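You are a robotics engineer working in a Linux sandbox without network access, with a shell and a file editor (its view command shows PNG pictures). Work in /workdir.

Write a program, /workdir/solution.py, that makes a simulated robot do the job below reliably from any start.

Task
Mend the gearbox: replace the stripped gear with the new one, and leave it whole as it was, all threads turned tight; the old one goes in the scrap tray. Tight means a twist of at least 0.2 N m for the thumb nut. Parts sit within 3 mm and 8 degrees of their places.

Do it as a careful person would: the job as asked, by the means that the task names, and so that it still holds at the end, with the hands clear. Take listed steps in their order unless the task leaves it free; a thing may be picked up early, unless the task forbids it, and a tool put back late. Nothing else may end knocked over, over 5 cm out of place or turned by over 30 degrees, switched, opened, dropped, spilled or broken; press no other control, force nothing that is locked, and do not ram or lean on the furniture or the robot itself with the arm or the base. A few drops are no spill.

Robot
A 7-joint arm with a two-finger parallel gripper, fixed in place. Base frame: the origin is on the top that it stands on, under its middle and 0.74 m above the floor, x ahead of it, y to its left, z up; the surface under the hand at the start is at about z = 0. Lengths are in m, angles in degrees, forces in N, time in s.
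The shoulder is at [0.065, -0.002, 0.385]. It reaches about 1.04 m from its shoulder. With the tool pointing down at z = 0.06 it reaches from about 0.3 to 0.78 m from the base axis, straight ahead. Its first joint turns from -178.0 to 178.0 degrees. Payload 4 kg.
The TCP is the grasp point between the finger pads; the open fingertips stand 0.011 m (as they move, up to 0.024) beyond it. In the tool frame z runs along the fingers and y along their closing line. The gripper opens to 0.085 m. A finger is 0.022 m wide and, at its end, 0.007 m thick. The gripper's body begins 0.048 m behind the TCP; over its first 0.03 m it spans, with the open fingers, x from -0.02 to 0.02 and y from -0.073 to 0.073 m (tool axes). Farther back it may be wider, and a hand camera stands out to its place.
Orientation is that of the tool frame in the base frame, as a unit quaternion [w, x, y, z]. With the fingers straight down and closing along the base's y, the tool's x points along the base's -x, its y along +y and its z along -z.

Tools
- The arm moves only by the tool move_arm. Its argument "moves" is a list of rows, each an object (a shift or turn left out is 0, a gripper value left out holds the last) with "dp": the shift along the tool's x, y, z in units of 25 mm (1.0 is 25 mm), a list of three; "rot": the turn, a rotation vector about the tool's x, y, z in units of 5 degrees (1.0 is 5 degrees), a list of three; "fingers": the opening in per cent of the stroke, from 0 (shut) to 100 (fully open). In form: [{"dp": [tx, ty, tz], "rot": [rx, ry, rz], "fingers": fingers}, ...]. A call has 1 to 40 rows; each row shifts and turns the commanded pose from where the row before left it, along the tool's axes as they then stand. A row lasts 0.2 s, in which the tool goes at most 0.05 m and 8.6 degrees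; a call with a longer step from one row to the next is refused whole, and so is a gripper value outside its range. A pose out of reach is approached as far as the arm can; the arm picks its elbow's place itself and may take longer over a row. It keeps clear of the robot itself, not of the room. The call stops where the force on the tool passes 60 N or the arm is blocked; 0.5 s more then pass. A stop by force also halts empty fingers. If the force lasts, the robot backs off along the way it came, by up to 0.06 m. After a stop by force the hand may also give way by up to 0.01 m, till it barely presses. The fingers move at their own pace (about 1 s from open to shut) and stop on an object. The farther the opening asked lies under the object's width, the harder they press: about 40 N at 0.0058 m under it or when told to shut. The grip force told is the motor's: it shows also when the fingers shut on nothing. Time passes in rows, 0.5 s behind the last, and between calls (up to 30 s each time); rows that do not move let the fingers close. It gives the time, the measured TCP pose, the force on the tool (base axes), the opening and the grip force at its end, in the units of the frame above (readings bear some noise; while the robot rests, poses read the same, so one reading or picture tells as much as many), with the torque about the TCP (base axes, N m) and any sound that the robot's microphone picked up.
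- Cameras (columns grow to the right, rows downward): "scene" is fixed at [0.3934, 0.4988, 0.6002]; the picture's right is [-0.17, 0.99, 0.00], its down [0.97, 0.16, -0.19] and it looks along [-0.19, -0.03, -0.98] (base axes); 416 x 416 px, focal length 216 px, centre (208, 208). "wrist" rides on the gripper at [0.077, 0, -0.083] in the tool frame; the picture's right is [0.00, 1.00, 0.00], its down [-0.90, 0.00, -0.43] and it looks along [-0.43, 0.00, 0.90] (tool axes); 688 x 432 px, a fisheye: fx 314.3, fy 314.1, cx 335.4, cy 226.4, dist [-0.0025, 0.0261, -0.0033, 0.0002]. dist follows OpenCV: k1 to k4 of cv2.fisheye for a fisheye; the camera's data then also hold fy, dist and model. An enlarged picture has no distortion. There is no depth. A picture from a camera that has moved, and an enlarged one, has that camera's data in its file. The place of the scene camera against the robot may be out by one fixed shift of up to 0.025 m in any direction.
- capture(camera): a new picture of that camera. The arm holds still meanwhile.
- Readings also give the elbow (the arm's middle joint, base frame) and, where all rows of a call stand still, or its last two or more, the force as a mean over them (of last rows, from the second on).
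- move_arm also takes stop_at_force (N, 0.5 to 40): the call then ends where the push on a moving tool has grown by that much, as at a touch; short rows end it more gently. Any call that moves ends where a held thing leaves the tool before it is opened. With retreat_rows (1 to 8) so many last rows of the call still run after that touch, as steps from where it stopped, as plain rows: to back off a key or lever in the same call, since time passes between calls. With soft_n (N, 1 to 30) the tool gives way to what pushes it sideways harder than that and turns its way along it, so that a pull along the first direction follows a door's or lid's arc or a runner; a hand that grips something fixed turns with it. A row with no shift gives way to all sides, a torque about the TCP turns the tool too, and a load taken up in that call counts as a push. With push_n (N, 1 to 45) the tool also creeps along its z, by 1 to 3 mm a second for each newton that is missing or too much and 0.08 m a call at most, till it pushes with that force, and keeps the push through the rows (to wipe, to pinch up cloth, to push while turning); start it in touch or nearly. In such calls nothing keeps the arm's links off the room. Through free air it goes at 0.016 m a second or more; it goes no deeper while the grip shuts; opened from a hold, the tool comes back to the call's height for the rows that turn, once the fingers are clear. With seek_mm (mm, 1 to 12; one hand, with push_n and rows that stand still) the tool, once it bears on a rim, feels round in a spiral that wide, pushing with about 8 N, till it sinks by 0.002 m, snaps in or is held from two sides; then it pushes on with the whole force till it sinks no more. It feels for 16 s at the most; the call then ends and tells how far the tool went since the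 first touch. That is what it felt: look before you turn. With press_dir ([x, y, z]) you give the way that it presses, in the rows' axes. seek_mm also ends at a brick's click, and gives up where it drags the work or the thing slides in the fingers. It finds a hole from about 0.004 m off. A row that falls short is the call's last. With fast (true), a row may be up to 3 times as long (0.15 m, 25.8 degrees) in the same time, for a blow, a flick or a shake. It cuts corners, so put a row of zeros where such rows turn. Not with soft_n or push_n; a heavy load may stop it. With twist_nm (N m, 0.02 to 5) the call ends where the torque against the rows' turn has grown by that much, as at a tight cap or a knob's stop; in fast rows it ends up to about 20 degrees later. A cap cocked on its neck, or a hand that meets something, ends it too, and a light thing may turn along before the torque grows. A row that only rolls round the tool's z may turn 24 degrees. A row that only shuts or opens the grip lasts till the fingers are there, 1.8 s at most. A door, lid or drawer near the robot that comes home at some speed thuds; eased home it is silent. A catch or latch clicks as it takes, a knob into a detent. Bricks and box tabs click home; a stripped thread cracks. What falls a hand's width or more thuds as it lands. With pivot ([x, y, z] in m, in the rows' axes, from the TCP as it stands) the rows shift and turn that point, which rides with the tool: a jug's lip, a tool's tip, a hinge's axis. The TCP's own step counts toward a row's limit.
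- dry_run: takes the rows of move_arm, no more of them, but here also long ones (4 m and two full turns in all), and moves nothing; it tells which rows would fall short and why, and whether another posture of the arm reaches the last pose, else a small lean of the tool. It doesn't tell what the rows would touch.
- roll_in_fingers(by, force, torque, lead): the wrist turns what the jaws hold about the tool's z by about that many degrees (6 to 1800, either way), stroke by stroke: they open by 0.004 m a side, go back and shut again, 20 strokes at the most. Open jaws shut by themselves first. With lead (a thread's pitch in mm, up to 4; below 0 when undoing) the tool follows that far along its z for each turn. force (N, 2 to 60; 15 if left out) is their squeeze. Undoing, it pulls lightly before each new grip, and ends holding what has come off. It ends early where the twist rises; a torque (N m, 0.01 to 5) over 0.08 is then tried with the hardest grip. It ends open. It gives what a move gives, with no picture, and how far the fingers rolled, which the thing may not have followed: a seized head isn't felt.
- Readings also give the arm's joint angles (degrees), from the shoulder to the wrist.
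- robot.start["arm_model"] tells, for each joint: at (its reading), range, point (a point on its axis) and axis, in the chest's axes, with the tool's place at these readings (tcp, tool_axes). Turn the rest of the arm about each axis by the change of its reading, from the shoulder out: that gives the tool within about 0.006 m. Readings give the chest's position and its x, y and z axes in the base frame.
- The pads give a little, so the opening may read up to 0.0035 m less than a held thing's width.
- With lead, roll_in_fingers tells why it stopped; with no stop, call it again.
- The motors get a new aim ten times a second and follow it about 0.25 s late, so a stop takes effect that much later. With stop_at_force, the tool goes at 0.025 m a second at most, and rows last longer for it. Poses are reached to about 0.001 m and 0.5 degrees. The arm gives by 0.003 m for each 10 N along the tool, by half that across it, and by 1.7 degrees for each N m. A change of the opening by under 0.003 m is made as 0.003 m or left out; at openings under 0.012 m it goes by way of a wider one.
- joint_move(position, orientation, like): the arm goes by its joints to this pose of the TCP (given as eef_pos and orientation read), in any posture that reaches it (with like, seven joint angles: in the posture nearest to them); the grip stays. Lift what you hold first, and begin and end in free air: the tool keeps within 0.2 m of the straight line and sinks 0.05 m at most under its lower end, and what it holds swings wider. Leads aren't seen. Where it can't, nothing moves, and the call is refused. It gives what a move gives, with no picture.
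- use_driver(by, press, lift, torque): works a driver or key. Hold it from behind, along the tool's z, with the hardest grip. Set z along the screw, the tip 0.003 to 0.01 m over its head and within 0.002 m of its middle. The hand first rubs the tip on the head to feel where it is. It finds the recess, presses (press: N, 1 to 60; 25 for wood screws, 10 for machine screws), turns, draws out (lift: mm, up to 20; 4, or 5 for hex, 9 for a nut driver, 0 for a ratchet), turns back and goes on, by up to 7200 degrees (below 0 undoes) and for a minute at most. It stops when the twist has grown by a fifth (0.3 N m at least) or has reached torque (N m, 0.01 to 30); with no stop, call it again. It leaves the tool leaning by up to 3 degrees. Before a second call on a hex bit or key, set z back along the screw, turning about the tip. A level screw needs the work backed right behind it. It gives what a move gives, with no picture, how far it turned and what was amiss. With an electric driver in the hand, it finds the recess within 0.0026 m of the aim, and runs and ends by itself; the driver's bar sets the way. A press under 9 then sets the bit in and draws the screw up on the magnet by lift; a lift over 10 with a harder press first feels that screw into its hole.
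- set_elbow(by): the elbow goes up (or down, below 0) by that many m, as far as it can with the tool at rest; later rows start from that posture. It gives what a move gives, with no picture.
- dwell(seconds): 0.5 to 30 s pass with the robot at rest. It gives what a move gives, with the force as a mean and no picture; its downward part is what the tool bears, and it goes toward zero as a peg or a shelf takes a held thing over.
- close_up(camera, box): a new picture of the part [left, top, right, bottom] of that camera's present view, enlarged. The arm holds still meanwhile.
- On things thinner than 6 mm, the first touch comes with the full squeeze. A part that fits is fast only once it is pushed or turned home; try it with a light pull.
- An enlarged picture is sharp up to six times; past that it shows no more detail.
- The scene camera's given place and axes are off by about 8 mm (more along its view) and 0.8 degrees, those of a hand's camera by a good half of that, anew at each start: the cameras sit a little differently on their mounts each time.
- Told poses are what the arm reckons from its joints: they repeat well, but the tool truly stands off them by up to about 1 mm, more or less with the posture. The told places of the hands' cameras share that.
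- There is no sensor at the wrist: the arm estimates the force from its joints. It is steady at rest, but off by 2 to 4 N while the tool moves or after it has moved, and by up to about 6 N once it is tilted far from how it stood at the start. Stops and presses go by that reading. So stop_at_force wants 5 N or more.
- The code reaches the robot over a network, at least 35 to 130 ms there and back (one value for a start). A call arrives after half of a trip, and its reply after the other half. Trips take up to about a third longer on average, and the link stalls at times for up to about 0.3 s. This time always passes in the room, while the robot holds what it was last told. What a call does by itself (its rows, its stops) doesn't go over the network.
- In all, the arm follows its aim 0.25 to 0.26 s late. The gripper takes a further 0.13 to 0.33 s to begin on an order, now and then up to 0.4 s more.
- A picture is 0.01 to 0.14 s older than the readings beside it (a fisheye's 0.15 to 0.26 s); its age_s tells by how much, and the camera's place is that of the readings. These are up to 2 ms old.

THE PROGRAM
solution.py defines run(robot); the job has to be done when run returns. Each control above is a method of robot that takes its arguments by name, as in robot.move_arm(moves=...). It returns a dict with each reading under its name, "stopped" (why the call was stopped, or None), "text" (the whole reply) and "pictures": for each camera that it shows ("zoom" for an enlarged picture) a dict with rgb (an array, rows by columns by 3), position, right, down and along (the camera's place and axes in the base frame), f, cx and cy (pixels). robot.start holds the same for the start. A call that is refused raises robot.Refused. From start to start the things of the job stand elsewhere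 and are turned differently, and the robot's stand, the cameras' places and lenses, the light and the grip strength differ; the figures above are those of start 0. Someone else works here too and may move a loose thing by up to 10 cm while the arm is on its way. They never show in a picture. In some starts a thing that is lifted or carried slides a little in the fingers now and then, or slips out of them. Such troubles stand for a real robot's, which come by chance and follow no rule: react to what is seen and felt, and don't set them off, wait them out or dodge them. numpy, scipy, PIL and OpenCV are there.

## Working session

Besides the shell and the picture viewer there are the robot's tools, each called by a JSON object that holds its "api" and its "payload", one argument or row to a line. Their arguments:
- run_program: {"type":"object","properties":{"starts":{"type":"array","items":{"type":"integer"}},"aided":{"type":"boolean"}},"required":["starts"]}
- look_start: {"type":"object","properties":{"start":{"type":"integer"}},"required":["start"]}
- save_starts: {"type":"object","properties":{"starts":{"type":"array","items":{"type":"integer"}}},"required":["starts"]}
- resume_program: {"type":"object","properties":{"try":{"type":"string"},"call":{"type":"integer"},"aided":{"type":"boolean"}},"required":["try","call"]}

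Start 0 reads:
t: 0.0
eef_pos: [0.226, 0.4456, 0.2884]
orientation: [-0.001, 0.001, 1.0, 0.0]
ft_force: [0.0, 0.0, 0.0]
moment: [0.0, 0.0, 0.0]
opening: 0.0851
gripper_force: 0.1
joint angles: [65.0, 29.2, -6.7, 90.6, 3.7, 60.5, 107.3]
elbow: [0.1511, 0.183, 0.7531]
chest position: [-0.0001, -0.0, 0.3849]
chest axes: [[1.0, -0.0002, 0.0], [0.0002, 1.0, 0.0], [0.0, 0.0, 1.0]]
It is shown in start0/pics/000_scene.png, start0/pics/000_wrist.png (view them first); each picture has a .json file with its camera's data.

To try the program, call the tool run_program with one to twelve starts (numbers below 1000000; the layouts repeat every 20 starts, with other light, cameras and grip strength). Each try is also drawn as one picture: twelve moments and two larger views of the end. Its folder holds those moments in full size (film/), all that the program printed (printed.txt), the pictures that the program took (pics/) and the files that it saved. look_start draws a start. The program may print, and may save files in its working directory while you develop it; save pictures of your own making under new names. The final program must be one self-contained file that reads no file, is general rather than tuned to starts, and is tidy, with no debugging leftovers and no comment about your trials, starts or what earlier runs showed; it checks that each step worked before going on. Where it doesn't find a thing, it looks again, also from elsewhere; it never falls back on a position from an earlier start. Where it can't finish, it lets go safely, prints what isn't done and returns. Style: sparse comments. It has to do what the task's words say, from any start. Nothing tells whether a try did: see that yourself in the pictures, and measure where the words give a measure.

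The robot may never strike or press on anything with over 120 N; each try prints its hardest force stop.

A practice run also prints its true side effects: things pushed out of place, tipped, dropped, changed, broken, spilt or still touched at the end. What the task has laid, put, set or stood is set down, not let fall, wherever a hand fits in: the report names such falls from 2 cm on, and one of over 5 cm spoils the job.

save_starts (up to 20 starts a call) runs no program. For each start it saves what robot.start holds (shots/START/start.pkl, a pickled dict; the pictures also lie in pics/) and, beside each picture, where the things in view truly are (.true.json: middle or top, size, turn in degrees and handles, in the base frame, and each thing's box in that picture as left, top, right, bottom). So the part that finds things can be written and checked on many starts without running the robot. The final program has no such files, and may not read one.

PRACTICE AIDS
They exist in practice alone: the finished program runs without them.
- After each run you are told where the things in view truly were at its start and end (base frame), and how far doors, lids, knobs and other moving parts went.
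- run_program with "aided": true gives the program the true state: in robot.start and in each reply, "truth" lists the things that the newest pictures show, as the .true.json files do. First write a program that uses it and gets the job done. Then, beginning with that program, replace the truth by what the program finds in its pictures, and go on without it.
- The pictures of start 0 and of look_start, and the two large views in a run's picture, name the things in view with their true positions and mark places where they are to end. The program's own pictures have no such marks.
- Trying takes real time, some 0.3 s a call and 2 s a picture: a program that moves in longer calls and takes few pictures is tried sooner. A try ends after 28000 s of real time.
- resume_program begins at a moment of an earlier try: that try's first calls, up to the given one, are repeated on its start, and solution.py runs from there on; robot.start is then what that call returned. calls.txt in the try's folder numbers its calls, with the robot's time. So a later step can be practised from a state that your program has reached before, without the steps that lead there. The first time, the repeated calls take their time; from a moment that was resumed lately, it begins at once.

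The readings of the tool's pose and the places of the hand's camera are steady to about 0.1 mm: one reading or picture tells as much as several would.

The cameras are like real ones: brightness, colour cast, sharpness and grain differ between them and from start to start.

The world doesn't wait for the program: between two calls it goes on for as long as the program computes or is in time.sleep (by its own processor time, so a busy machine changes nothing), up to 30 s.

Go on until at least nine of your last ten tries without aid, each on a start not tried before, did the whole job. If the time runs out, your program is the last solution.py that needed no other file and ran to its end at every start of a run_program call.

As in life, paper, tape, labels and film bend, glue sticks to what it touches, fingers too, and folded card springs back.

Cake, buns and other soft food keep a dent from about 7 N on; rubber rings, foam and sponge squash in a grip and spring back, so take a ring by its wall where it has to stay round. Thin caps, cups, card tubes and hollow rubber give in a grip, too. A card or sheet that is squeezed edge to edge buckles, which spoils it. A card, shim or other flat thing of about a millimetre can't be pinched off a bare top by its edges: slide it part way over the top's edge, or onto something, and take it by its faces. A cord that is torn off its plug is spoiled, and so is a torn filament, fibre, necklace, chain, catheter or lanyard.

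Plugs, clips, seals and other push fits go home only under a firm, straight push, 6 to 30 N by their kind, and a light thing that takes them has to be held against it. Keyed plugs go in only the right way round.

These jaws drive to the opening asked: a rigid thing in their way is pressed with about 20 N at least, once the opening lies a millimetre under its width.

```bash
cd /workdir; ls -laR . | head -50; cat start0/pics/*.json; nproc; python3 -c "import cv2, scipy, numpy; print(cv2.__version__, scipy.__version__, numpy.__version__)"
```

```text
.:
total 16
drwxr-xr-x  4 agent agent 4096 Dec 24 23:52 .
drwxr-xr-x 22 root  root  4096 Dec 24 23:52 ..
drwxr-xr-x  2 agent agent 4096 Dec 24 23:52 pics
drwxr-xr-x  3 agent agent 4096 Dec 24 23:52 start0

./pics:
total 8
drwxr-xr-x 2 agent agent 4096 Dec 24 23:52 .
drwxr-xr-x 4 agent agent 4096 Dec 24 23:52 ..

./start0:
total 12
drwxr-xr-x 3 agent agent 4096 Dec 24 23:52 .
drwxr-xr-x 4 agent agent 4096 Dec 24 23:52 ..
drwxr-xr-x 2 agent agent 4096 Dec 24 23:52 pics

./start0/pics:
total 744
drwxr-xr-x 2 agent agent   4096 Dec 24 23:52 .
drwxr-xr-x 3 agent agent   4096 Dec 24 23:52 ..
-rw-r--r-- 1 agent agent    197 Jan  1  1970 000_scene.json
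-rw-r--r-- 1 agent agent 281755 Jan  1  1970 000_scene.png
-rw-r--r-- 1 agent agent    273 Jan  1  1970 000_wrist.json
-rw-r--r-- 1 agent agent 459943 Jan  1  1970 000_wrist.png
{"position": [0.3934, 0.4988, 0.6002], "right": [-0.1673, 0.9859, 0.0], "down": [0.968, 0.1643, -0.1898], "along": [-0.1871, -0.0318, -0.9818], "f": 215.7, "cx": 208.0, "cy": 208.0, "age_s": 0.031}{"position": [0.1499, 0.4458, 0.3712], "right": [0.0008, 1.0, -0.001], "down": [0.9033, -0.0002, 0.4289], "along": [0.4289, -0.0012, -0.9033], "f": 314.3, "cx": 335.4, "cy": 226.4, "fy": 314.1, "dist": [-0.0025, 0.0261, -0.0033, 0.0002], "model": "fisheye", "age_s": 0.212}2
4.12.0 1.16.1 2.3.5
```

View /workdir/start0/pics/000_scene.png

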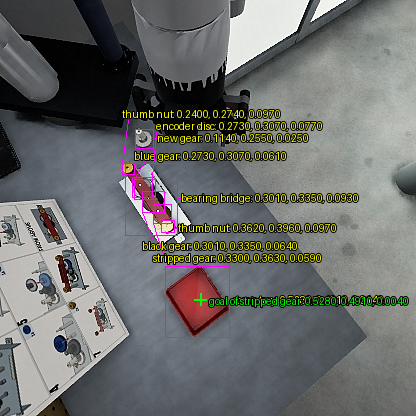

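View /workdir/start0/pics/000_wrist.png

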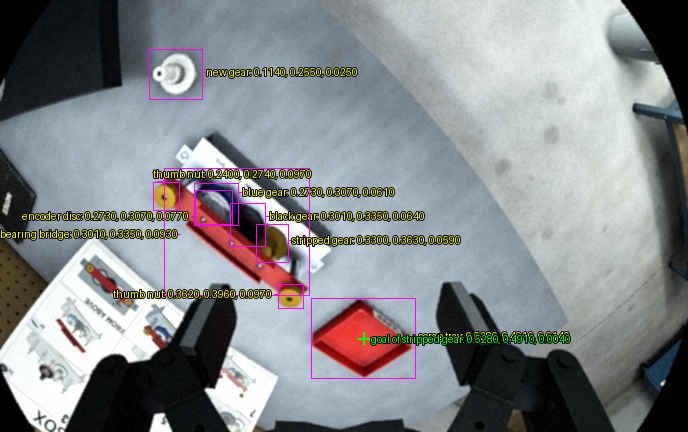

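{"api": "save_starts", "payload": {
  "starts": [0,1,2,3,4,5,6,7,8,9,10,11,12,13,14,15,16,17,18,19]
}}

```text
shots/0: start.pkl, pics/000_scene.true.json, pics/000_wrist.true.json
shots/1: start.pkl, pics/000_scene.true.json, pics/000_wrist.true.json
shots/2: start.pkl, pics/000_scene.true.json, pics/000_wrist.true.json
shots/3: start.pkl, pics/000_scene.true.json, pics/000_wrist.true.json
shots/4: start.pkl, pics/000_scene.true.json, pics/000_wrist.true.json
shots/5: start.pkl, pics/000_scene.true.json, pics/000_wrist.true.json
shots/6: start.pkl, pics/000_scene.true.json, pics/000_wrist.true.json
shots/7: start.pkl, pics/000_scene.true.json, pics/000_wrist.true.json
shots/8: start.pkl, pics/000_scene.true.json, pics/000_wrist.true.json
shots/9: start.pkl, pics/000_scene.true.json, pics/000_wrist.true.json
shots/10: start.pkl, pics/000_scene.true.json, pics/000_wrist.true.json
shots/11: start.pkl, pics/000_scene.true.json, pics/000_wrist.true.json
shots/12: start.pkl, pics/000_scene.true.json, pics/000_wrist.true.json
shots/13: start.pkl, pics/000_scene.true.json, pics/000_wrist.true.json
shots/14: start.pkl, pics/000_scene.true.json, pics/000_wrist.true.json
shots/15: start.pkl, pics/000_scene.true.json, pics/000_wrist.true.json
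shots/16: start.pkl, pics/000_scene.true.json, pics/000_wrist.true.json
shots/17: start.pkl, pics/000_scene.true.json, pics/000_wrist.true.json
shots/18: start.pkl, pics/000_scene.true.json, pics/000_wrist.true.json
shots/19: start.pkl, pics/000_scene.true.json, pics/000_wrist.true.json
```

```bash
cd /workdir; ls shots/0 shots/0/pics; cat shots/0/pics/000_wrist.true.json; echo; cat shots/0/pics/000_scene.true.json; python3 -c "
import pickle
s=pickle.load(open('shots/0/start.pkl','rb'))
for k,v in s.items():
    if k=='pictures':
        for c,p in v.items(): print(c,{a:(b if a!='rgb' else b.shape) for a,b in p.items()})
    else: print(k,v)
"
```

```text
shots/0:
pics
start.pkl

shots/0/pics:
000_scene.json
000_scene.png
000_scene.true.json
000_wrist.json
000_wrist.png
000_wrist.true.json
{"time_s": 0.0, "things": [{"name": "new gear", "centre": [0.114, 0.255, 0.025], "size": [0.049, 0.049, 0.05], "yaw": 3.0, "tilt": 0, "foot_top_z": [0.0, 0.05], "box": [149, 49, 202, 99]}, {"name": "black gear", "centre": [0.301, 0.335, 0.064], "size": [0.054, 0.054, 0.041], "yaw": -135.0, "tilt": 0, "foot_top_z": [0.043, 0.084], "box": [230, 203, 265, 246]}, {"name": "blue gear", "centre": [0.273, 0.307, 0.061], "size": [0.054, 0.054, 0.018], "yaw": -132.0, "tilt": 0, "foot_top_z": [0.052, 0.07], "box": [194, 183, 238, 225]}, {"name": "encoder disc", "centre": [0.273, 0.307, 0.077], "size": [0.052, 0.052, 0.014], "yaw": -135.0, "tilt": 0, "foot_top_z": [0.07, 0.084], "box": [195, 190, 232, 224]}, {"name": "bearing bridge", "centre": [0.301, 0.335, 0.093], "size": [0.2, 0.028, 0.015], "yaw": -135.0, "tilt": 0, "foot_top_z": [0.085, 0.1], "box": [164, 168, 309, 295]}, {"name": "thumb nut", "centre": [0.362, 0.396, 0.097], "size": [0.027, 0.027, 0.017], "yaw": -135.0, "tilt": 0, "foot_top_z":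 [0.089, 0.106], "box": [278, 284, 303, 308]}, {"name": "thumb nut", "centre": [0.24, 0.274, 0.097], "size": [0.027, 0.027, 0.017], "yaw": -135.0, "tilt": 0, "foot_top_z": [0.089, 0.106], "box": [153, 182, 179, 210]}, {"name": "stripped gear", "centre": [0.33, 0.363, 0.059], "size": [0.049, 0.049, 0.05], "yaw": -135.0, "tilt": 0, "foot_top_z": [0.034, 0.084], "box": [256, 224, 288, 262]}, {"name": "scrap", "top": [0.528, 0.491, 0.004], "size": [0.124, 0.104], "yaw": -135.0}, {"name": "scrap tray", "centre": [0.528, 0.491, 0.014], "size": [0.13, 0.11, 0.028], "yaw": -135.0, "tilt": 0, "foot_top_z": [0.0, 0.028], "box": [311, 298, 415, 378]}]}
{"time_s": 0.0, "things": [{"name": "new gear", "centre": [0.114, 0.255, 0.025], "size": [0.049, 0.049, 0.05], "yaw": 3.0, "tilt": 0, "foot_top_z": [0.0, 0.05], "box": [135, 129, 153, 148]}, {"name": "black gear", "centre": [0.301, 0.335, 0.064], "size": [0.054, 0.054, 0.041], "yaw": -135.0, "tilt": 0, "foot_top_z": [0.043, 0.084], "box": [142, 191, 164, 212]}, {"name": "blue gear", "centre": [0.273, 0.307, 0.061], "size": [0.054, 0.054, 0.018], "yaw": -132.0, "tilt": 0, "foot_top_z": [0.052, 0.07], "box": [134, 179, 155, 199]}, {"name": "encoder disc", "centre": [0.273, 0.307, 0.077], "size": [0.052, 0.052, 0.014], "yaw": -135.0, "tilt": 0, "foot_top_z": [0.07, 0.084], "box": [132, 177, 152, 197]}, {"name": "bearing bridge", "centre": [0.301, 0.335, 0.093], "size": [0.2, 0.028, 0.015], "yaw": -135.0, "tilt": 0, "foot_top_z": [0.085, 0.1], "box": [125, 163, 177, 235]}, {"name": "thumb nut", "centre": [0.362, 0.396, 0.097], "size": [0.027, 0.027, 0.017], "yaw": -135.0, "tilt": 0, "foot_top_z": [0.089, 0.106], "box": [161, 220, 174, 232]}, {"name": "thumb nut", "centre": [0.24, 0.274, 0.097], "size": [0.027, 0.027, 0.017], "yaw": -135.0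, "tilt": 0, "foot_top_z": [0.089, 0.106], "box": [122, 163, 134, 174]}, {"name": "stripped gear", "centre": [0.33, 0.363, 0.059], "size": [0.049, 0.049, 0.05], "yaw": -135.0, "tilt": 0, "foot_top_z": [0.034, 0.084], "box": [153, 204, 171, 223]}, {"name": "scrap", "top": [0.528, 0.491, 0.004], "size": [0.124, 0.104], "yaw": -135.0}, {"name": "scrap tray", "centre": [0.528, 0.491, 0.014], "size": [0.13, 0.11, 0.028], "yaw": -135.0, "tilt": 0, "foot_top_z": [0.0, 0.028], "box": [165, 266, 229, 337]}]}stopped None
text t: 0.0
eef_pos: [0.226, 0.4456, 0.2884]
orientation: [-0.001, 0.001, 1.0, 0.0]
ft_force: [0.0, 0.0, 0.0]
moment: [0.0, 0.0, 0.0]
opening: 0.0851
gripper_force: 0.1
joint angles: [65.0, 29.2, -6.7, 90.6, 3.7, 60.5, 107.3]
elbow: [0.1511, 0.183, 0.7531]
chest position: [-0.0001, -0.0, 0.3849]
chest axes: [[1.0, -0.0002, 0.0], [0.0002, 1.0, 0.0], [0.0, 0.0, 1.0]]
t 0.0
eef_pos [0.226, 0.4456, 0.2884]
orientation [-0.001, 0.001, 1.0, 0.0]
ft_force [0.0, 0.0, 0.0]
moment [0.0, 0.0, 0.0]
opening 0.0851
gripper_force 0.1
joint angles [65.0, 29.2, -6.7, 90.6, 3.7, 60.5, 107.3]
elbow [0.1511, 0.183, 0.7531]
chest position [-0.0001, -0.0, 0.3849]
chest axes [[1.0, -0.0002, 0.0], [0.0002, 1.0, 0.0], [0.0, 0.0, 1.0]]
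scene {'position': array([0.3934, 0.4988, 0.6002]), 'right': array([-0.1673,  0.9859,  0.    ]), 'down': array([ 0.968 ,  0.1643, -0.1898]), 'along': array([-0.1871, -0.0318, -0.9818]), 'f': 215.7, 'cx': 208.0, 'cy': 208.0, 'age_s': 0.031, 'rgb': (416, 416, 3)}
wrist {'position': array([0.1499, 0.4458, 0.3712]), 'right': array([ 8.e-04,  1.e+00, -1.e-03]), 'down': array([ 9.033e-01, -2.000e-04,  4.289e-01]), 'along': array([ 0.4289, -0.0012, -0.9033]), 'f': 314.3, 'cx': 335.4, 'cy': 226.4, 'fy': 314.1, 'dist': array([-0.0025,  0.0261, -0.0033,  0.0002]), 'model': 'fisheye', 'age_s': 0.212, 'rgb': (432, 688, 3)}
arm_model {'at': [64.96, 29.15, -6.73, 90.64, 3.7, 60.49, 107.27], 'range': [[-175.0, 175.0], [-126.0, 126.0], [-175.0, 175.0], [2.0, 145.0], [-175.0, 175.0], [-117.0, 117.0], [-175.0, 175.0]], 'point': [[0.06, 0.0, -0.1283], [0.0649, -0.0023, 0.0], [0.114, 0.0879, 0.1838], [0.1514, 0.1828, 0.3679], [0.1992, 0.358, 0.2654], [0.2264, 0.446, 0.2131], [0.2261, 0.446, 0.0457]], 'axis': [[0.0, 0.0, 1.0], [-0.906, 0.4232, 0.0], [-0.2061, -0.4414, -0.8733], [-0.9431, 0.3275, 0.0571], [-0.2585, -0.8305, 0.4934], [-0.9547, 0.2977, 0.001], [0.0013, 0.0007, 1.0]], 'slides': [False, False, False, False, False, False, False], 'tcp': [0.2259, 0.4459, -0.0964], 'tool_axes': [[-1.0, 0.0008, 0.0013], [0.0008, 1.0, -0.0007], [-0.0013, -0.0007, -1.0]]}
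```

```bash
cd /workdir; mkdir -p v; python3 -c "
import pickle,cv2,numpy as np
S=[pickle.load(open(f'shots/{i}/start.pkl','rb')) for i in range(20)]
for k in range(2):
  ims=[S[i]['pictures']['scene']['rgb'] for i in range(k*10,k*10+10)]
  print([i.shape for i in ims])
  ims=[cv2.resize(i,(416,416)) for i in ims]+[np.zeros((416,416,3),np.uint8)]*2
  cv2.imwrite(f'v/scene{k}.png',np.vstack([np.hstack(ims[j*4:j*4+4]) for j in range(3)])[:,:,::-1])
for k in range(4):
  ims=[S[i]['pictures']['wrist']['rgb'] for i in range(k*6,min(20,k*6+6))]
  ims=[cv2.resize(i,(688,432)) for i in ims]+[np.zeros((432,688,3),np.uint8)]*4
  cv2.imwrite(f'v/wrist{k}.png',np.vstack([np.hstack(ims[j*2:j*2+2]) for j in range(3)])[:,:,::-1])
for i,s in enumerate(S): print(i,s['eef_pos'],s['orientation'],s['pictures']['scene']['position'],s['pictures']['scene']['f'],s['pictures']['wrist']['f'],s['pictures']['wrist']['rgb'].shape)
"
```

```text
[(416, 416, 3), (416, 416, 3), (416, 416, 3), (416, 416, 3), (416, 416, 3), (416, 416, 3), (416, 416, 3), (416, 416, 3), (416, 416, 3), (416, 416, 3)]
[(416, 416, 3), (416, 416, 3), (416, 416, 3), (416, 416, 3), (416, 416, 3), (416, 416, 3), (416, 416, 3), (416, 416, 3), (416, 416, 3), (416, 416, 3)]
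0 [0.226, 0.4456, 0.2884] [-0.001, 0.001, 1.0, 0.0] [0.3934 0.4988 0.6002] 215.7 314.3 (432, 688, 3)
1 [0.4154, 0.1893, 0.3155] [0.0, 0.0, 1.0, 0.001] [0.0713 0.4846 0.6112] 200.9 314.3 (432, 688, 3)
2 [0.1511, 0.4483, 0.3452] [0.0, 0.0, 1.0, 0.0] [0.2281 0.6405 0.7618] 161.5 314.3 (432, 688, 3)
3 [0.3677, -0.3071, 0.2924] [0.0, 0.0, 1.0, 0.0] [0.2297 0.6163 0.6298] 185.2 314.3 (432, 688, 3)
4 [-0.1129, -0.4406, 0.2921] [0.0, -0.001, 1.0, -0.001] [ 0.2117 -0.6445  0.761 ] 161.7 314.3 (432, 688, 3)
5 [-0.039, -0.4583, 0.3631] [0.0, 0.0, 1.0, 0.0] [ 0.2167 -0.6359  0.7627] 215.3 314.3 (432, 688, 3)
6 [0.3175, -0.3321, 0.3748] [-0.001, -0.001, 1.0, -0.001] [0.4108 0.4711 0.6175] 199.1 314.3 (432, 688, 3)
7 [-0.2305, -0.3976, 0.3587] [0.002, 0.0, 1.0, -0.001] [ 0.2092 -0.632   0.7664] 175.3 314.3 (432, 688, 3)
8 [0.2778, -0.3663, 0.3635] [0.0, 0.0, 1.0, 0.0] [0.2306 0.617  0.6275] 173.8 314.3 (432, 688, 3)
9 [-0.1993, -0.3913, 0.3121] [0.0, 0.0, 1.0, 0.0] [ 0.0462 -0.6422  0.7607] 191.5 314.3 (432, 688, 3)
10 [0.5356, 0.1367, 0.341] [0.0, 0.0, 1.0, 0.0] [0.4202 0.4756 0.619 ] 165.8 314.3 (432, 688, 3)
11 [0.4825, 0.2504, 0.3149] [0.001, 0.0, 1.0, 0.001] [0.0737 0.4863 0.6125] 163.0 314.3 (432, 688, 3)
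12 [-0.249, -0.3867, 0.3263] [0.0, 0.0, 1.0, 0.0] [ 0.0424 -0.6414  0.7615] 189.4 314.3 (432, 688, 3)
13 [0.5427, -0.0338, 0.2943] [0.0, 0.0, 1.0, 0.0] [0.0705 0.4937 0.7668] 207.0 314.3 (432, 688, 3)
14 [-0.0207, -0.4591, 0.3209] [0.0, 0.0, 1.0, 0.0] [ 0.2069 -0.4917  0.6031] 177.2 314.3 (432, 688, 3)
15 [0.4698, 0.0273, 0.3504] [0.0, 0.0, 1.0, 0.0] [0.0754 0.4954 0.7706] 165.8 314.3 (432, 688, 3)
16 [0.2137, -0.4307, 0.344] [0.0, 0.0, 1.0, 0.0] [ 0.059  -0.4962  0.601 ] 162.9 314.3 (432, 688, 3)
17 [0.1363, -0.439, 0.3621] [0.0, 0.0, 1.0, 0.0] [0.2181 0.6182 0.6194] 189.1 314.3 (432, 688, 3)
18 [0.2818, -0.3319, 0.3449] [0.0, 0.0, 1.0, 0.0] [0.0672 0.6238 0.6184] 169.6 314.3 (432, 688, 3)
19 [0.1968, -0.4214, 0.39] [0.0, -0.001, 1.0, 0.0] [ 0.0626 -0.6472  0.762 ] 155.0 314.3 (432, 688, 3)
```

View /workdir/v/scene0.png

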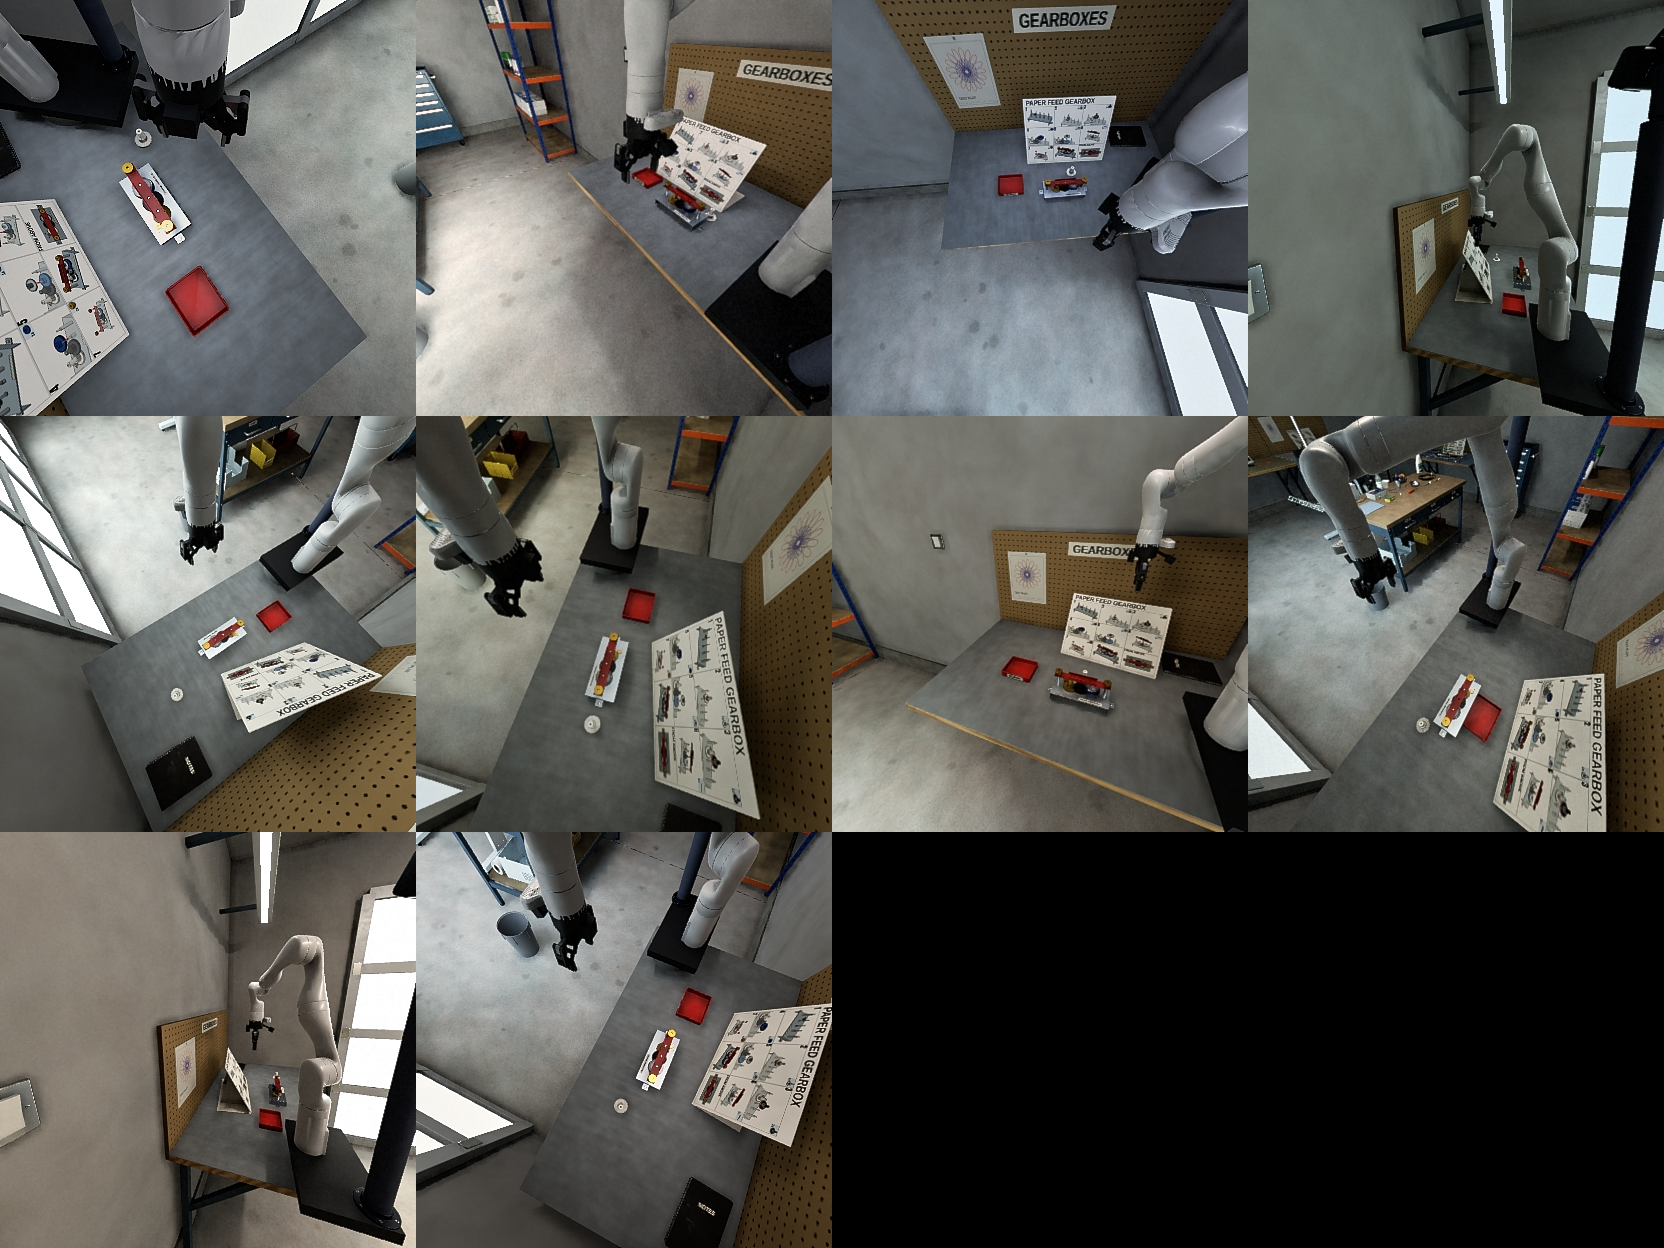

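View /workdir/v/wrist0.png

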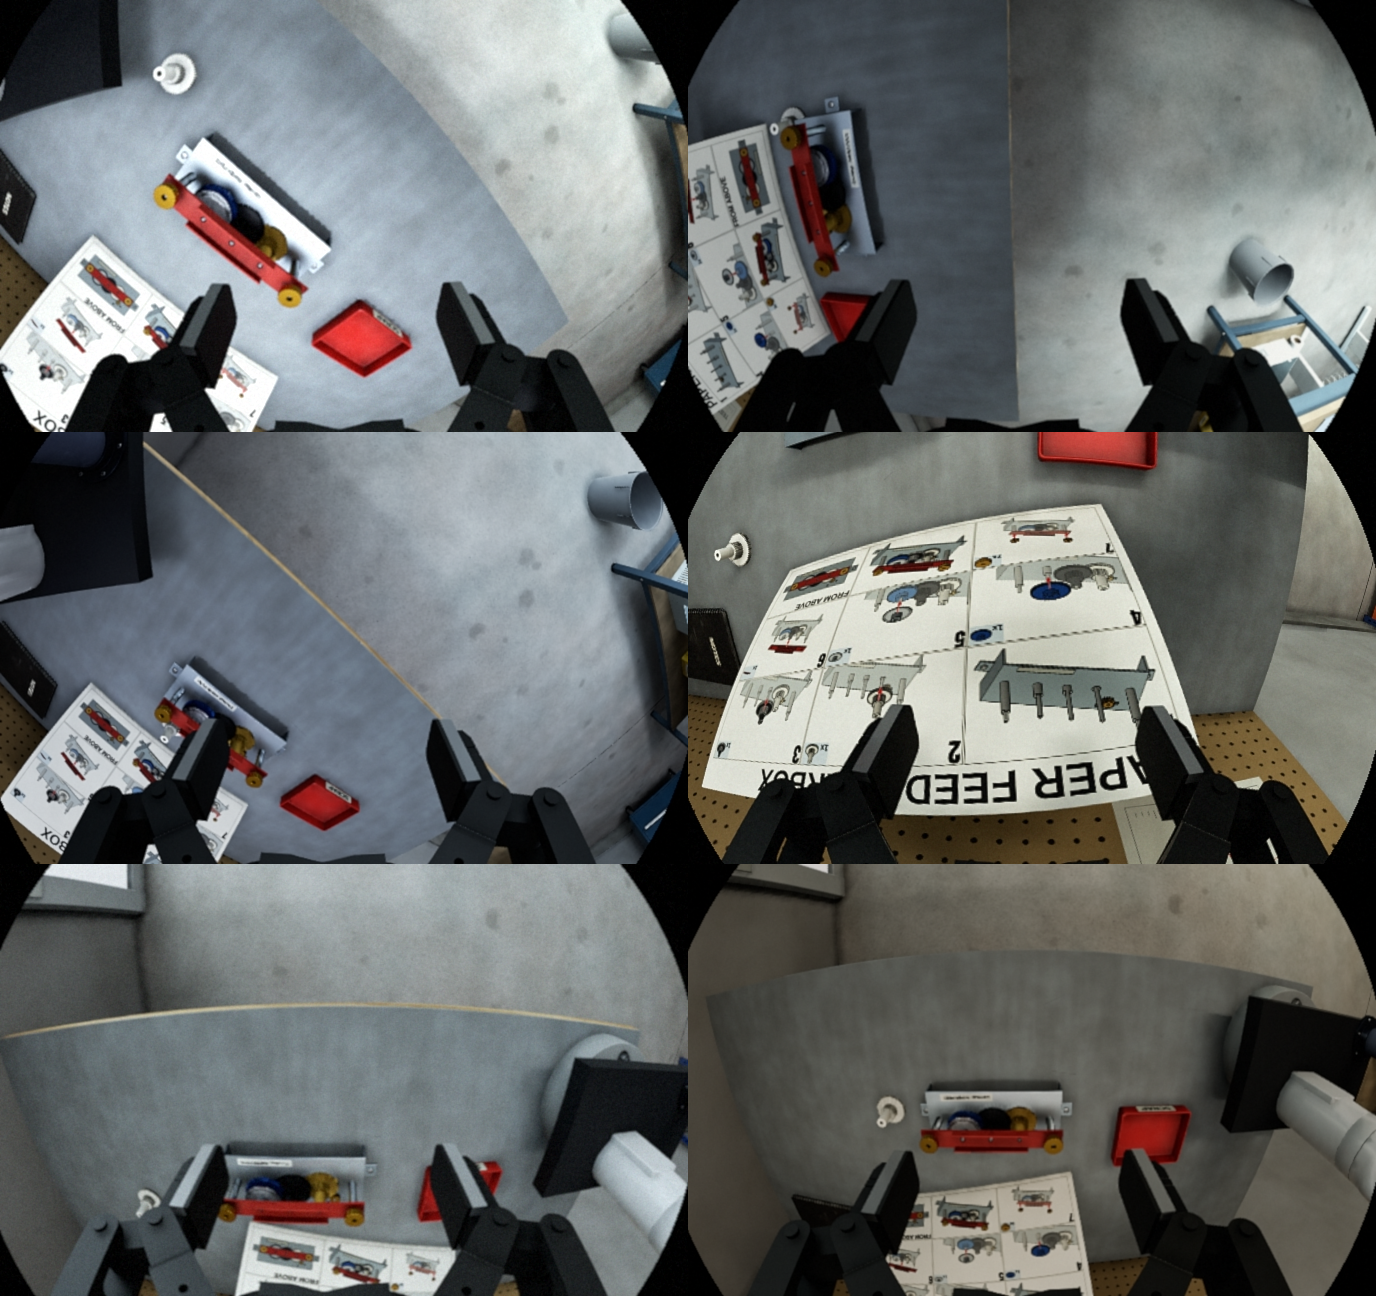

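```bash
cd /workdir; python3 -c "
import json,numpy as np
for i in range(20):
    T={}
    for c in ('scene','wrist'):
        for t in json.load(open(f'shots/{i}/pics/000_{c}.true.json'))['things']:
            T.setdefault((t['name'],tuple(t.get('centre',t.get('top')))),[t,''])[1]+=c[0]
    b=[v[0] for k,v in T.items() if k[0]=='bearing bridge']
    print('==',i, b[0]['centre'] if b else None,b[0]['yaw'] if b else None)
    if not b: 
        print(T.keys());continue
    c=np.array(b[0]['centre']);a=np.radians(b[0]['yaw']);R=np.array([[np.cos(a),np.sin(a)],[-np.sin(a),np.cos(a)]])
    print('; '.join(f\"{k[0]} {np.round(R@(np.array(k[1])-c)[:2]*1000).astype(int).tolist()} z{int(k[1][2]*1000)} y{(v[0]['yaw']-b[0]['yaw']+180)%360-180:.0f} {v[1]}\" for k,v in T.items() if k[0] not in ('scrap','bearing bridge')))
"
```

```text
== 0 [0.301, 0.335, 0.093] -135.0
new gear [189, -76] z25 y138 sw; black gear [0, 0] z64 y0 sw; blue gear [40, 0] z61 y3 sw; encoder disc [40, 0] z77 y0 sw; thumb nut [-86, 0] z97 y0 sw; thumb nut [86, 0] z97 y0 sw; stripped gear [-40, 1] z59 y0 sw; scrap tray [-271, 50] z14 y0 sw
== 1 [0.45, -0.076, 0.093] 180.0
new gear [98, 74] z25 y-85 sw; black gear [0, 0] z64 y0 sw; blue gear [40, 0] z61 y3 sw; encoder disc [40, 0] z77 y0 sw; thumb nut [-86, 0] z97 y0 sw; thumb nut [86, 0] z97 y0 sw; stripped gear [-40, 0] z59 y0 sw
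== 2 [0.372, 0.264, 0.093] -135.0
new gear [59, 104] z25 y-119 sw; black gear [0, 0] z64 y0 sw; blue gear [40, 0] z61 y3 sw; encoder disc [40, 0] z77 y0 sw; thumb nut [-86, 0] z97 y0 sw; thumb nut [86, -1] z97 y0 sw; stripped gear [-40, -1] z59 y0 sw
== 3 [0.126, -0.5, 0.093] -90.0
new gear [245, 166] z25 y10 sw; black gear [0, 0] z64 y0 sw; blue gear [40, 0] z61 y3 sw; encoder disc [40, 0] z77 y0 sw; thumb nut [-86, 0] z97 y0 sw; thumb nut [86, 0] z97 y0 sw; stripped gear [-40, 0] z59 y0 sw; leaflet [-84, 277] z133 y8 sw; scrap tray [-270, 50] z14 y0 sw
== 4 [0.126, -0.5, 0.093] -90.0
new gear [299, 92] z25 y-81 sw; black gear [0, 0] z64 y0 sw; blue gear [40, 0] z61 y3 sw; encoder disc [40, 0] z77 y0 sw; thumb nut [-86, 0] z97 y0 sw; thumb nut [86, 0] z97 y0 sw; stripped gear [-40, 0] z59 y0 sw
== 5 [0.126, -0.5, 0.093] -90.0
new gear [181, -2] z25 y-117 sw; black gear [0, 0] z64 y0 sw; blue gear [40, 0] z61 y3 sw; encoder disc [40, 0] z77 y0 sw; thumb nut [-86, 0] z97 y0 sw; thumb nut [86, 0] z97 y0 sw; stripped gear [-40, 0] z59 y0 sw
== 6 [0.45, -0.076, 0.093] 180.0
new gear [2, 89] z25 y-42 sw; black gear [0, 0] z64 y0 sw; blue gear [40, 0] z61 y3 sw; encoder disc [40, 0] z77 y0 sw; thumb nut [-86, 0] z97 y0 sw; thumb nut [86, 0] z97 y0 sw; stripped gear [-40, 0] z59 y0 sw; leaflet [81, 312] z133 y-5 sw
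== 7 [0.126, -0.5, 0.093] -90.0
new gear [132, -78] z25 y162 sw; black gear [0, 0] z64 y0 sw; blue gear [40, 0] z61 y3 sw; encoder disc [40, 0] z77 y0 sw; thumb nut [-86, 0] z97 y0 sw; thumb nut [86, 0] z97 y0 sw; stripped gear [-40, 0] z59 y0 sw
== 8 [0.126, -0.5, 0.093] -90.0
new gear [293, -17] z25 y151 sw; black gear [0, 0] z64 y0 sw; blue gear [40, 0] z61 y3 sw; encoder disc [40, 0] z77 y0 sw; thumb nut [-86, 0] z97 y0 sw; thumb nut [86, 0] z97 y0 sw; stripped gear [-40, 0] z59 y0 sw; leaflet [-40, 272] z133 y9 sw; scrap tray [-270, 50] z14 y0 sw
== 9 [0.126, -0.5, 0.093] -90.0
new gear [216, -55] z25 y160 sw; black gear [0, 0] z64 y0 sw; blue gear [40, 0] z61 y3 sw; encoder disc [40, 0] z77 y0 sw; thumb nut [-86, 0] z97 y0 sw; thumb nut [86, 0] z97 y0 sw; stripped gear [-40, 0] z59 y0 sw
== 10 [0.45, -0.076, 0.093] 180.0
new gear [60, 104] z25 y-121 sw; black gear [0, 0] z64 y0 sw; blue gear [40, 0] z61 y3 sw; encoder disc [40, 0] z77 y0 sw; thumb nut [-86, 0] z97 y0 sw; thumb nut [86, 0] z97 y0 sw; stripped gear [-40, 0] z59 y0 sw
== 11 [0.45, -0.076, 0.093] 180.0
new gear [-45, 99] z25 y-8 sw; black gear [0, 0] z64 y0 sw; blue gear [40, 0] z61 y3 sw; encoder disc [40, 0] z77 y0 sw; thumb nut [-86, 0] z97 y0 sw; thumb nut [86, 0] z97 y0 sw; stripped gear [-40, 0] z59 y0 sw
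== 12 [0.026, -0.5, 0.093] -90.0
new gear [304, 23] z25 y-34 sw; black gear [0, 0] z64 y0 sw; blue gear [40, 0] z61 y3 sw; encoder disc [40, 0] z77 y0 sw; thumb nut [-86, 0] z97 y0 sw; thumb nut [86, 0] z97 y0 sw; stripped gear [-40, 0] z59 y0 sw
== 13 [0.372, 0.264, 0.093] -135.0
new gear [-48, -136] z25 y-19 sw; black gear [0, 0] z64 y0 sw; blue gear [40, 0] z61 y3 sw; encoder disc [40, 0] z77 y0 sw; thumb nut [-86, 0] z97 y0 sw; thumb nut [86, -1] z97 y0 sw; stripped gear [-40, -1] z59 y0 sw; leaflet [-2, 265] z133 y7 sw; notebook [429, 325] z7 y86 sw
== 14 [0.126, -0.5, 0.093] -90.0
new gear [-12, 87] z25 y-99 sw; black gear [0, 0] z64 y0 sw; blue gear [40, 0] z61 y3 sw; encoder disc [40, 0] z77 y0 sw; thumb nut [-86, 0] z97 y0 sw; thumb nut [86, 0] z97 y0 sw; stripped gear [-40, 0] z59 y0 sw; scrap tray [-270, 50] z14 y0 sw
== 15 [0.301, 0.335, 0.093] -135.0
new gear [162, 59] z25 y-95 sw; black gear [0, 0] z64 y0 sw; blue gear [40, 0] z61 y3 sw; encoder disc [40, 0] z77 y0 sw; thumb nut [-86, 0] z97 y0 sw; thumb nut [86, 0] z97 y0 sw; stripped gear [-40, 1] z59 y0 sw; leaflet [-66, 223] z133 y1 sw
== 16 [0.126, -0.5, 0.093] -90.0
new gear [45, -87] z25 y-53 sw; black gear [0, 0] z64 y0 sw; blue gear [40, 0] z61 y3 sw; encoder disc [40, 0] z77 y0 sw; thumb nut [-86, 0] z97 y0 sw; thumb nut [86, 0] z97 y0 sw; stripped gear [-40, 0] z59 y0 sw; leaflet [-115, 290] z133 y-11 sw; scrap tray [-270, 50] z14 y0 sw
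== 17 [0.126, -0.5, 0.093] -90.0
new gear [250, -12] z25 y107 sw; black gear [0, 0] z64 y0 sw; blue gear [40, 0] z61 y3 sw; encoder disc [40, 0] z77 y0 sw; thumb nut [-86, 0] z97 y0 sw; thumb nut [86, 0] z97 y0 sw; stripped gear [-40, 0] z59 y0 sw; leaflet [22, 265] z133 y0 sw; scrap tray [-270, 50] z14 y0 sw
== 18 [0.45, -0.076, 0.093] 180.0
new gear [105, 107] z25 y-152 sw; black gear [0, 0] z64 y0 sw; blue gear [40, 0] z61 y3 sw; encoder disc [40, 0] z77 y0 sw; thumb nut [-86, 0] z97 y0 sw; thumb nut [86, 0] z97 y0 sw; stripped gear [-40, 0] z59 y0 sw; leaflet [87, 318] z133 y2 sw; notebook [430, 325] z7 y86 sw
== 19 [0.126, -0.5, 0.093] -90.0
new gear [297, -66] z25 y136 sw; black gear [0, 0] z64 y0 sw; blue gear [40, 0] z61 y3 sw; encoder disc [40, 0] z77 y0 sw; thumb nut [-86, 0] z97 y0 sw; thumb nut [86, 0] z97 y0 sw; stripped gear [-40, 0] z59 y0 sw; leaflet [-19, 296] z133 y-5 sw; scrap tray [-270, 50] z14 y0 sw
```

```bash
cd /workdir; mkdir -p dev; cat > dev/base.py <<'EOF'
import numpy as np, cv2, pickle
from scipy.spatial.transform import Rotation as Rot

def rotm(q):
    return Rot.from_quat([q[1], q[2], q[3], q[0]]).as_matrix()

def down(yaw, pitch=0.0):
    """tool x along the base direction yaw (deg), z down; pitch about tool y"""
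    a = np.radians(yaw)
    x = np.array([np.cos(a), np.sin(a), 0]); z = np.array([0, 0, -1.0])
    R = np.stack([x, np.cross(z, x), z], 1)
    return R @ Rot.from_rotvec([0, np.radians(pitch), 0]).as_matrix()

class Arm:
    def __init__(s, robot):
        s.r = robot; s.take(robot.start); s.n = 0
    def take(s, o):
        s.o = o; s.p = np.array(o['eef_pos']); s.R = rotm(o['orientation']); return o
    def rows(s, p, R, step=0.04, ang=8.0, p0=None, R0=None):
        p0 = s.p if p0 is None else p0; R0 = s.R if R0 is None else R0
        d = np.array(p) - p0; w = Rot.from_matrix(R0.T @ R).as_rotvec()
        n = int(max(1, np.ceil(np.linalg.norm(d) / step), np.ceil(np.degrees(np.linalg.norm(w)) / ang)))
        out = []
        for i in range(n):
            Ri = R0 @ Rot.from_rotvec(w * i / n).as_matrix()
            out.append({'dp': (Ri.T @ d / n / 0.025).tolist(), 'rot': (np.degrees(w) / n / 5).tolist()})
        return out
    def go(s, p, R=None, fingers=None, step=0.04, **kw):
        R = s.R if R is None else R
        rows = s.rows(p, R, step)
        if fingers is not None: rows[0]['fingers'] = fingers
        for i in range(0, len(rows), 40):
            o = s.take(s.r.move_arm(moves=rows[i:i + 40], **kw))
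            if o['stopped']: break
        print('go', np.round(p, 4), 'err', np.round((s.p - p) * 1000, 1), round(np.degrees(np.linalg.norm(Rot.from_matrix(R.T @ s.R).as_rotvec())), 2), 'F', o['ft_force'], 'op', o['opening'], o['stopped'], 'j', o['joint angles'], 't', o['t'])
        return o
    def grip(s, f):
        o = s.take(s.r.move_arm(moves=[{'fingers': f}]))
        print('grip', f, o['opening'], o['gripper_force'], o['ft_force'], o['eef_pos'], o['t'])
        return o
    def save(s, name, pic):
        pickle.dump({'pic': pic, 'p': s.p, 'R': s.R, 'truth': s.o.get('truth'), 'opening': s.o['opening']}, open(name + '.pkl', 'wb'))
        cv2.imwrite(name + '.png', pic['rgb'][:, :, ::-1])
    def snap(s, name):
        o = s.r.capture(camera='wrist'); s.save(name, o['pictures']['wrist']); return o['pictures']['wrist']
    def zoom(s, name, box):
        o = s.r.close_up(camera='wrist', box=[int(b) for b in box]); s.save(name, o['pictures']['zoom']); return o['pictures']['zoom']
EOF
cat > dev/e1.py <<'EOF'
def run(robot):
    a = Arm(robot)
    print(robot.start['truth'])
    a.zoom('leaf1', [270, 60, 500, 290])
    a.zoom('leaf2', [110, 80, 300, 290])
    a.zoom('leaf3', [10, 110, 180, 340])
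    C = np.array([0.126, -0.5, 0])
    o = a.go(C + [0, 0, 0.25], down(180))
    print(o['text']); print(o.keys(), o['pictures'].keys())
    a.snap('a')
    a.go(C + [0.0, 0, 0.14], down(180))
    a.snap('b')
    z = a.zoom('bz', [200, 100, 480, 380])
    print({k: v for k, v in z.items() if k != 'rgb'}, z['rgb'].shape)
    a.go(C + [-0.07, 0, 0.14], down(180))
    a.go(C + [-0.07, 0, 0.07], down(180, -25))
    a.snap('c')
    a.zoom('cz', [200, 60, 480, 340])
    a.zoom('cz1', [330, 100, 500, 270])
    a.zoom('cz2', [170, 100, 340, 270])
    a.go(C + [-0.07, 0, 0.2], down(180))
EOF
cat dev/base.py dev/e1.py > solution.py
```

```text
(no output)
```

{"api": "run_program", "payload": {
  "starts": [3],
  "aided": true
}}

```text
start 3: the program ran to its end; ended at 9 s after 15 calls; force stops 0; side effects: none; picture: runs/002_start3/film.png
truly, at the start (base frame, m): new gear middle [0.292, -0.745, 0.025], turned -80.0 degrees; black gear middle [0.126, -0.5, 0.064], turned -90.0 degrees; blue gear middle [0.126, -0.54, 0.061], turned -87.0 degrees; encoder disc middle [0.126, -0.54, 0.077], turned -90.0 degrees; bearing bridge middle [0.126, -0.5, 0.093], turned -90.0 degrees; thumb nut middle [0.126, -0.414, 0.097], turned -90.0 degrees; thumb nut middle [0.126, -0.586, 0.097], turned -90.0 degrees; stripped gear middle [0.126, -0.46, 0.059], turned -90.0 degrees; scrap top [0.176, -0.23, 0.004], turned -90.0 degrees; leaflet middle [0.403, -0.416, 0.133], turned -82.0 degrees; scrap tray middle [0.176, -0.23, 0.014], turned -90.0 degrees
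truly, at the end (base frame, m): new gear middle [0.292, -0.745, 0.025], turned -80.0 degrees; black gear middle [0.126, -0.5, 0.064], turned -90.0 degrees; blue gear middle [0.126, -0.54, 0.061], turned -87.0 degrees; encoder disc middle [0.126, -0.54, 0.077], turned -90.0 degrees; bearing bridge middle [0.126, -0.5, 0.093], turned -90.0 degrees; thumb nut middle [0.126, -0.414, 0.097], turned -90.0 degrees; thumb nut middle [0.126, -0.586, 0.097], turned -90.0 degrees; stripped gear middle [0.126, -0.46, 0.059], turned -90.0 degrees; scrap top [0.176, -0.23, 0.004], turned -90.0 degrees; scrap tray middle [0.176, -0.23, 0.014], turned -90.0 degrees; leaflet middle [0.403, -0.416, 0.133], turned -82.0 degrees
.2, 0.028, 0.015], 'yaw': -90.0, 'tilt': 0, 'foot_top_z': [0.085, 0.1]}, {'name': 'thumb nut', 'centre': [0.126, -0.414, 0.097], 'size': [0.027, 0.027, 0.017], 'yaw': -90.0, 'tilt': 0, 'foot_top_z': [0.089, 0.106]}, {'name': 'thumb nut', 'centre': [0.126, -0.586, 0.097], 'size': [0.027, 0.027, 0.017], 'yaw': -90.0, 'tilt': 0, 'foot_top_z': [0.089, 0.106]}, {'name': 'stripped gear', 'centre': [0.126, -0.46, 0.059], 'size': [0.049, 0.049, 0.05], 'yaw': -90.0, 'tilt': 0, 'foot_top_z': [0.034, 0.084]}, {'name': 'scrap', 'top': [0.176, -0.23, 0.004], 'size': [0.124, 0.104], 'yaw': -90.0}, {'name': 'leaflet', 'centre': [0.403, -0.416, 0.133], 'size': [0.42, 0.193, 0.265], 'yaw': -82.0, 'tilt': 0, 'foot_top_z': [0.0, 0.265]}, {'name': 'scrap tray', 'centre': [0.176, -0.23, 0.014], 'size': [0.13, 0.11, 0.028], 'yaw': -90.0, 'tilt': 0, 'foot_top_z': [0.0, 0.028]}]
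go [ 0.126 -0.5    0.25 ] err [-0.1 -0.4 -0.1] 0.28 F [-0.2, -1.2, 0.2] op 0.0852 None j [-77.1, 35.0, 9.1, 88.1, -6.3, 57.6, -91.9] t 2.6
t: 2.6
eef_pos: [0.1259, -0.5004, 0.2499]
orientation: [0.001, -0.001, 1.0, 0.002]
ft_force: [-0.2, -1.2, 0.2]
moment: [0.13, -0.18, -0.01]
opening: 0.0852
gripper_force: 0.0
joint angles: [-77.1, 35.0, 9.1, 88.1, -6.3, 57.6, -91.9]
elbow: [0.109, -0.237, 0.7291]
joints allow a turn about the tool's z of: [130.0, -320.0]
chest position: [-0.0002, 0.0001, 0.3848]
chest axes: [[1.0, 0.0, 0.0], [0.0, 1.0, 0.0], [0.0, 0.0, 1.0]]
dict_keys(['stopped', 'text', 't', 'eef_pos', 'orientation', 'ft_force', 'moment', 'opening', 'gripper_force', 'joint angles', 'elbow', "joints allow a turn about the tool's z of", 'chest position', 'chest axes', 'truth', 'pictures']) dict_keys([])
go [ 0.126 -0.5    0.14 ] err [-0.2 -0.2 -0.4] 0.0 F [-0.9, -1.9, 1.7] op 0.0852 None j [-78.3, 44.6, 7.1, 93.9, -7.5, 41.9, -91.1] t 4.0
{'position': array([ 0.0487, -0.5005,  0.2224]), 'right': array([-1.e-03,  1.e+00, -7.e-04]), 'down': array([0.9025, 0.0012, 0.4308]), 'along': array([ 4.308e-01, -2.000e-04, -9.025e-01]), 'f': 659.2, 'cx': 330.9, 'cy': 305.7, 'age_s': 0.162} (688, 688, 3)
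go [ 0.056 -0.5    0.14 ] err [ 0.1 -0.3  0.5] 0.26 F [-0.4, -2.0, 1.7] op 0.0852 None j [-86.3, 44.1, 7.0, 94.9, -7.7, 41.4, -82.8] t 5.3
go [ 0.056 -0.5    0.07 ] err [-0.4  0.   0.2] 0.72 F [-1.0, 0.5, 0.5] op 0.0852 None j [-113.2, 57.4, -13.7, 91.6, -19.2, 39.7, -59.2] t 6.9
go [ 0.056 -0.5    0.2  ] err [-1.5  0.3  0.6] 0.34 F [-1.2, -1.9, 0.5] op 0.0852 None j [-87.8, 38.3, 4.9, 92.4, -4.4, 49.5, -85.5] t 9.1
```

```bash
cd /workdir; ls runs/002_start3 runs/002_start3/*/ | head -70; cat runs/002_start3/calls.txt; cd runs/002_start3; python3 -c "
import cv2,numpy as np,glob
def f(n): return cv2.imread(glob.glob('**/'+n+'.png',recursive=True)[0])
ims=[f(n) for n in ('leaf1','leaf2','leaf3')]
print([i.shape for i in ims])
ims=[cv2.rotate(cv2.resize(i,None,fx=688/i.shape[0],fy=688/i.shape[0]),cv2.ROTATE_180) for i in ims]
cv2.imwrite('/workdir/v/a.png',np.hstack(ims))
ims=[cv2.resize(f(n),(688,688)) for n in ('bz','cz','cz1','cz2')]
cv2.imwrite('/workdir/v/b.png',np.vstack([np.hstack(ims[:2]),np.hstack(ims[2:])]))
"
```

```text
runs/002_start3:
a.pkl
a.png
b.pkl
b.png
bz.pkl
bz.png
c.pkl
c.png
calls.txt
cz.pkl
cz.png
cz1.pkl
cz1.png
cz2.pkl
cz2.png
film
film.png
leaf1.pkl
leaf1.png
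leaf2.pkl
leaf2.png
leaf3.pkl
leaf3.png
pics
printed.txt
solution.py

runs/002_start3/film/:
00_0s.png
01_0s.png
02_0s.png
03_5s.png
04_5s.png
05_5s.png
06_5s.png
07_5s.png
08_5s.png
09_9s.png
10_9s.png
11_9s.png

runs/002_start3/pics/:
000_scene.json
000_scene.png
000_wrist.json
000_wrist.png
001_zoom.json
001_zoom.png
002_zoom.json
002_zoom.png
003_zoom.json
003_zoom.png
005_wrist.json
005_wrist.png
007_wrist.json
007_wrist.png
008_zoom.json
008_zoom.png
012_wrist.json
012_wrist.png
013_zoom.json
013_zoom.png
014_zoom.json
014_zoom.png
015_zoom.json
015_zoom.png
1 0.1 s close_up
2 0.2 s close_up
3 0.3 s close_up
4 2.6 s move_arm
5 2.7 s capture
6 4.0 s move_arm
7 4.2 s capture
8 4.3 s close_up
9 5.3 s move_arm
10 6.9 s move_arm
11 7.0 s capture
12 7.1 s close_up
13 7.3 s close_up
14 7.4 s close_up
15 9.1 s move_arm
[(688, 688, 3), (688, 688, 3), (688, 688, 3)]
```

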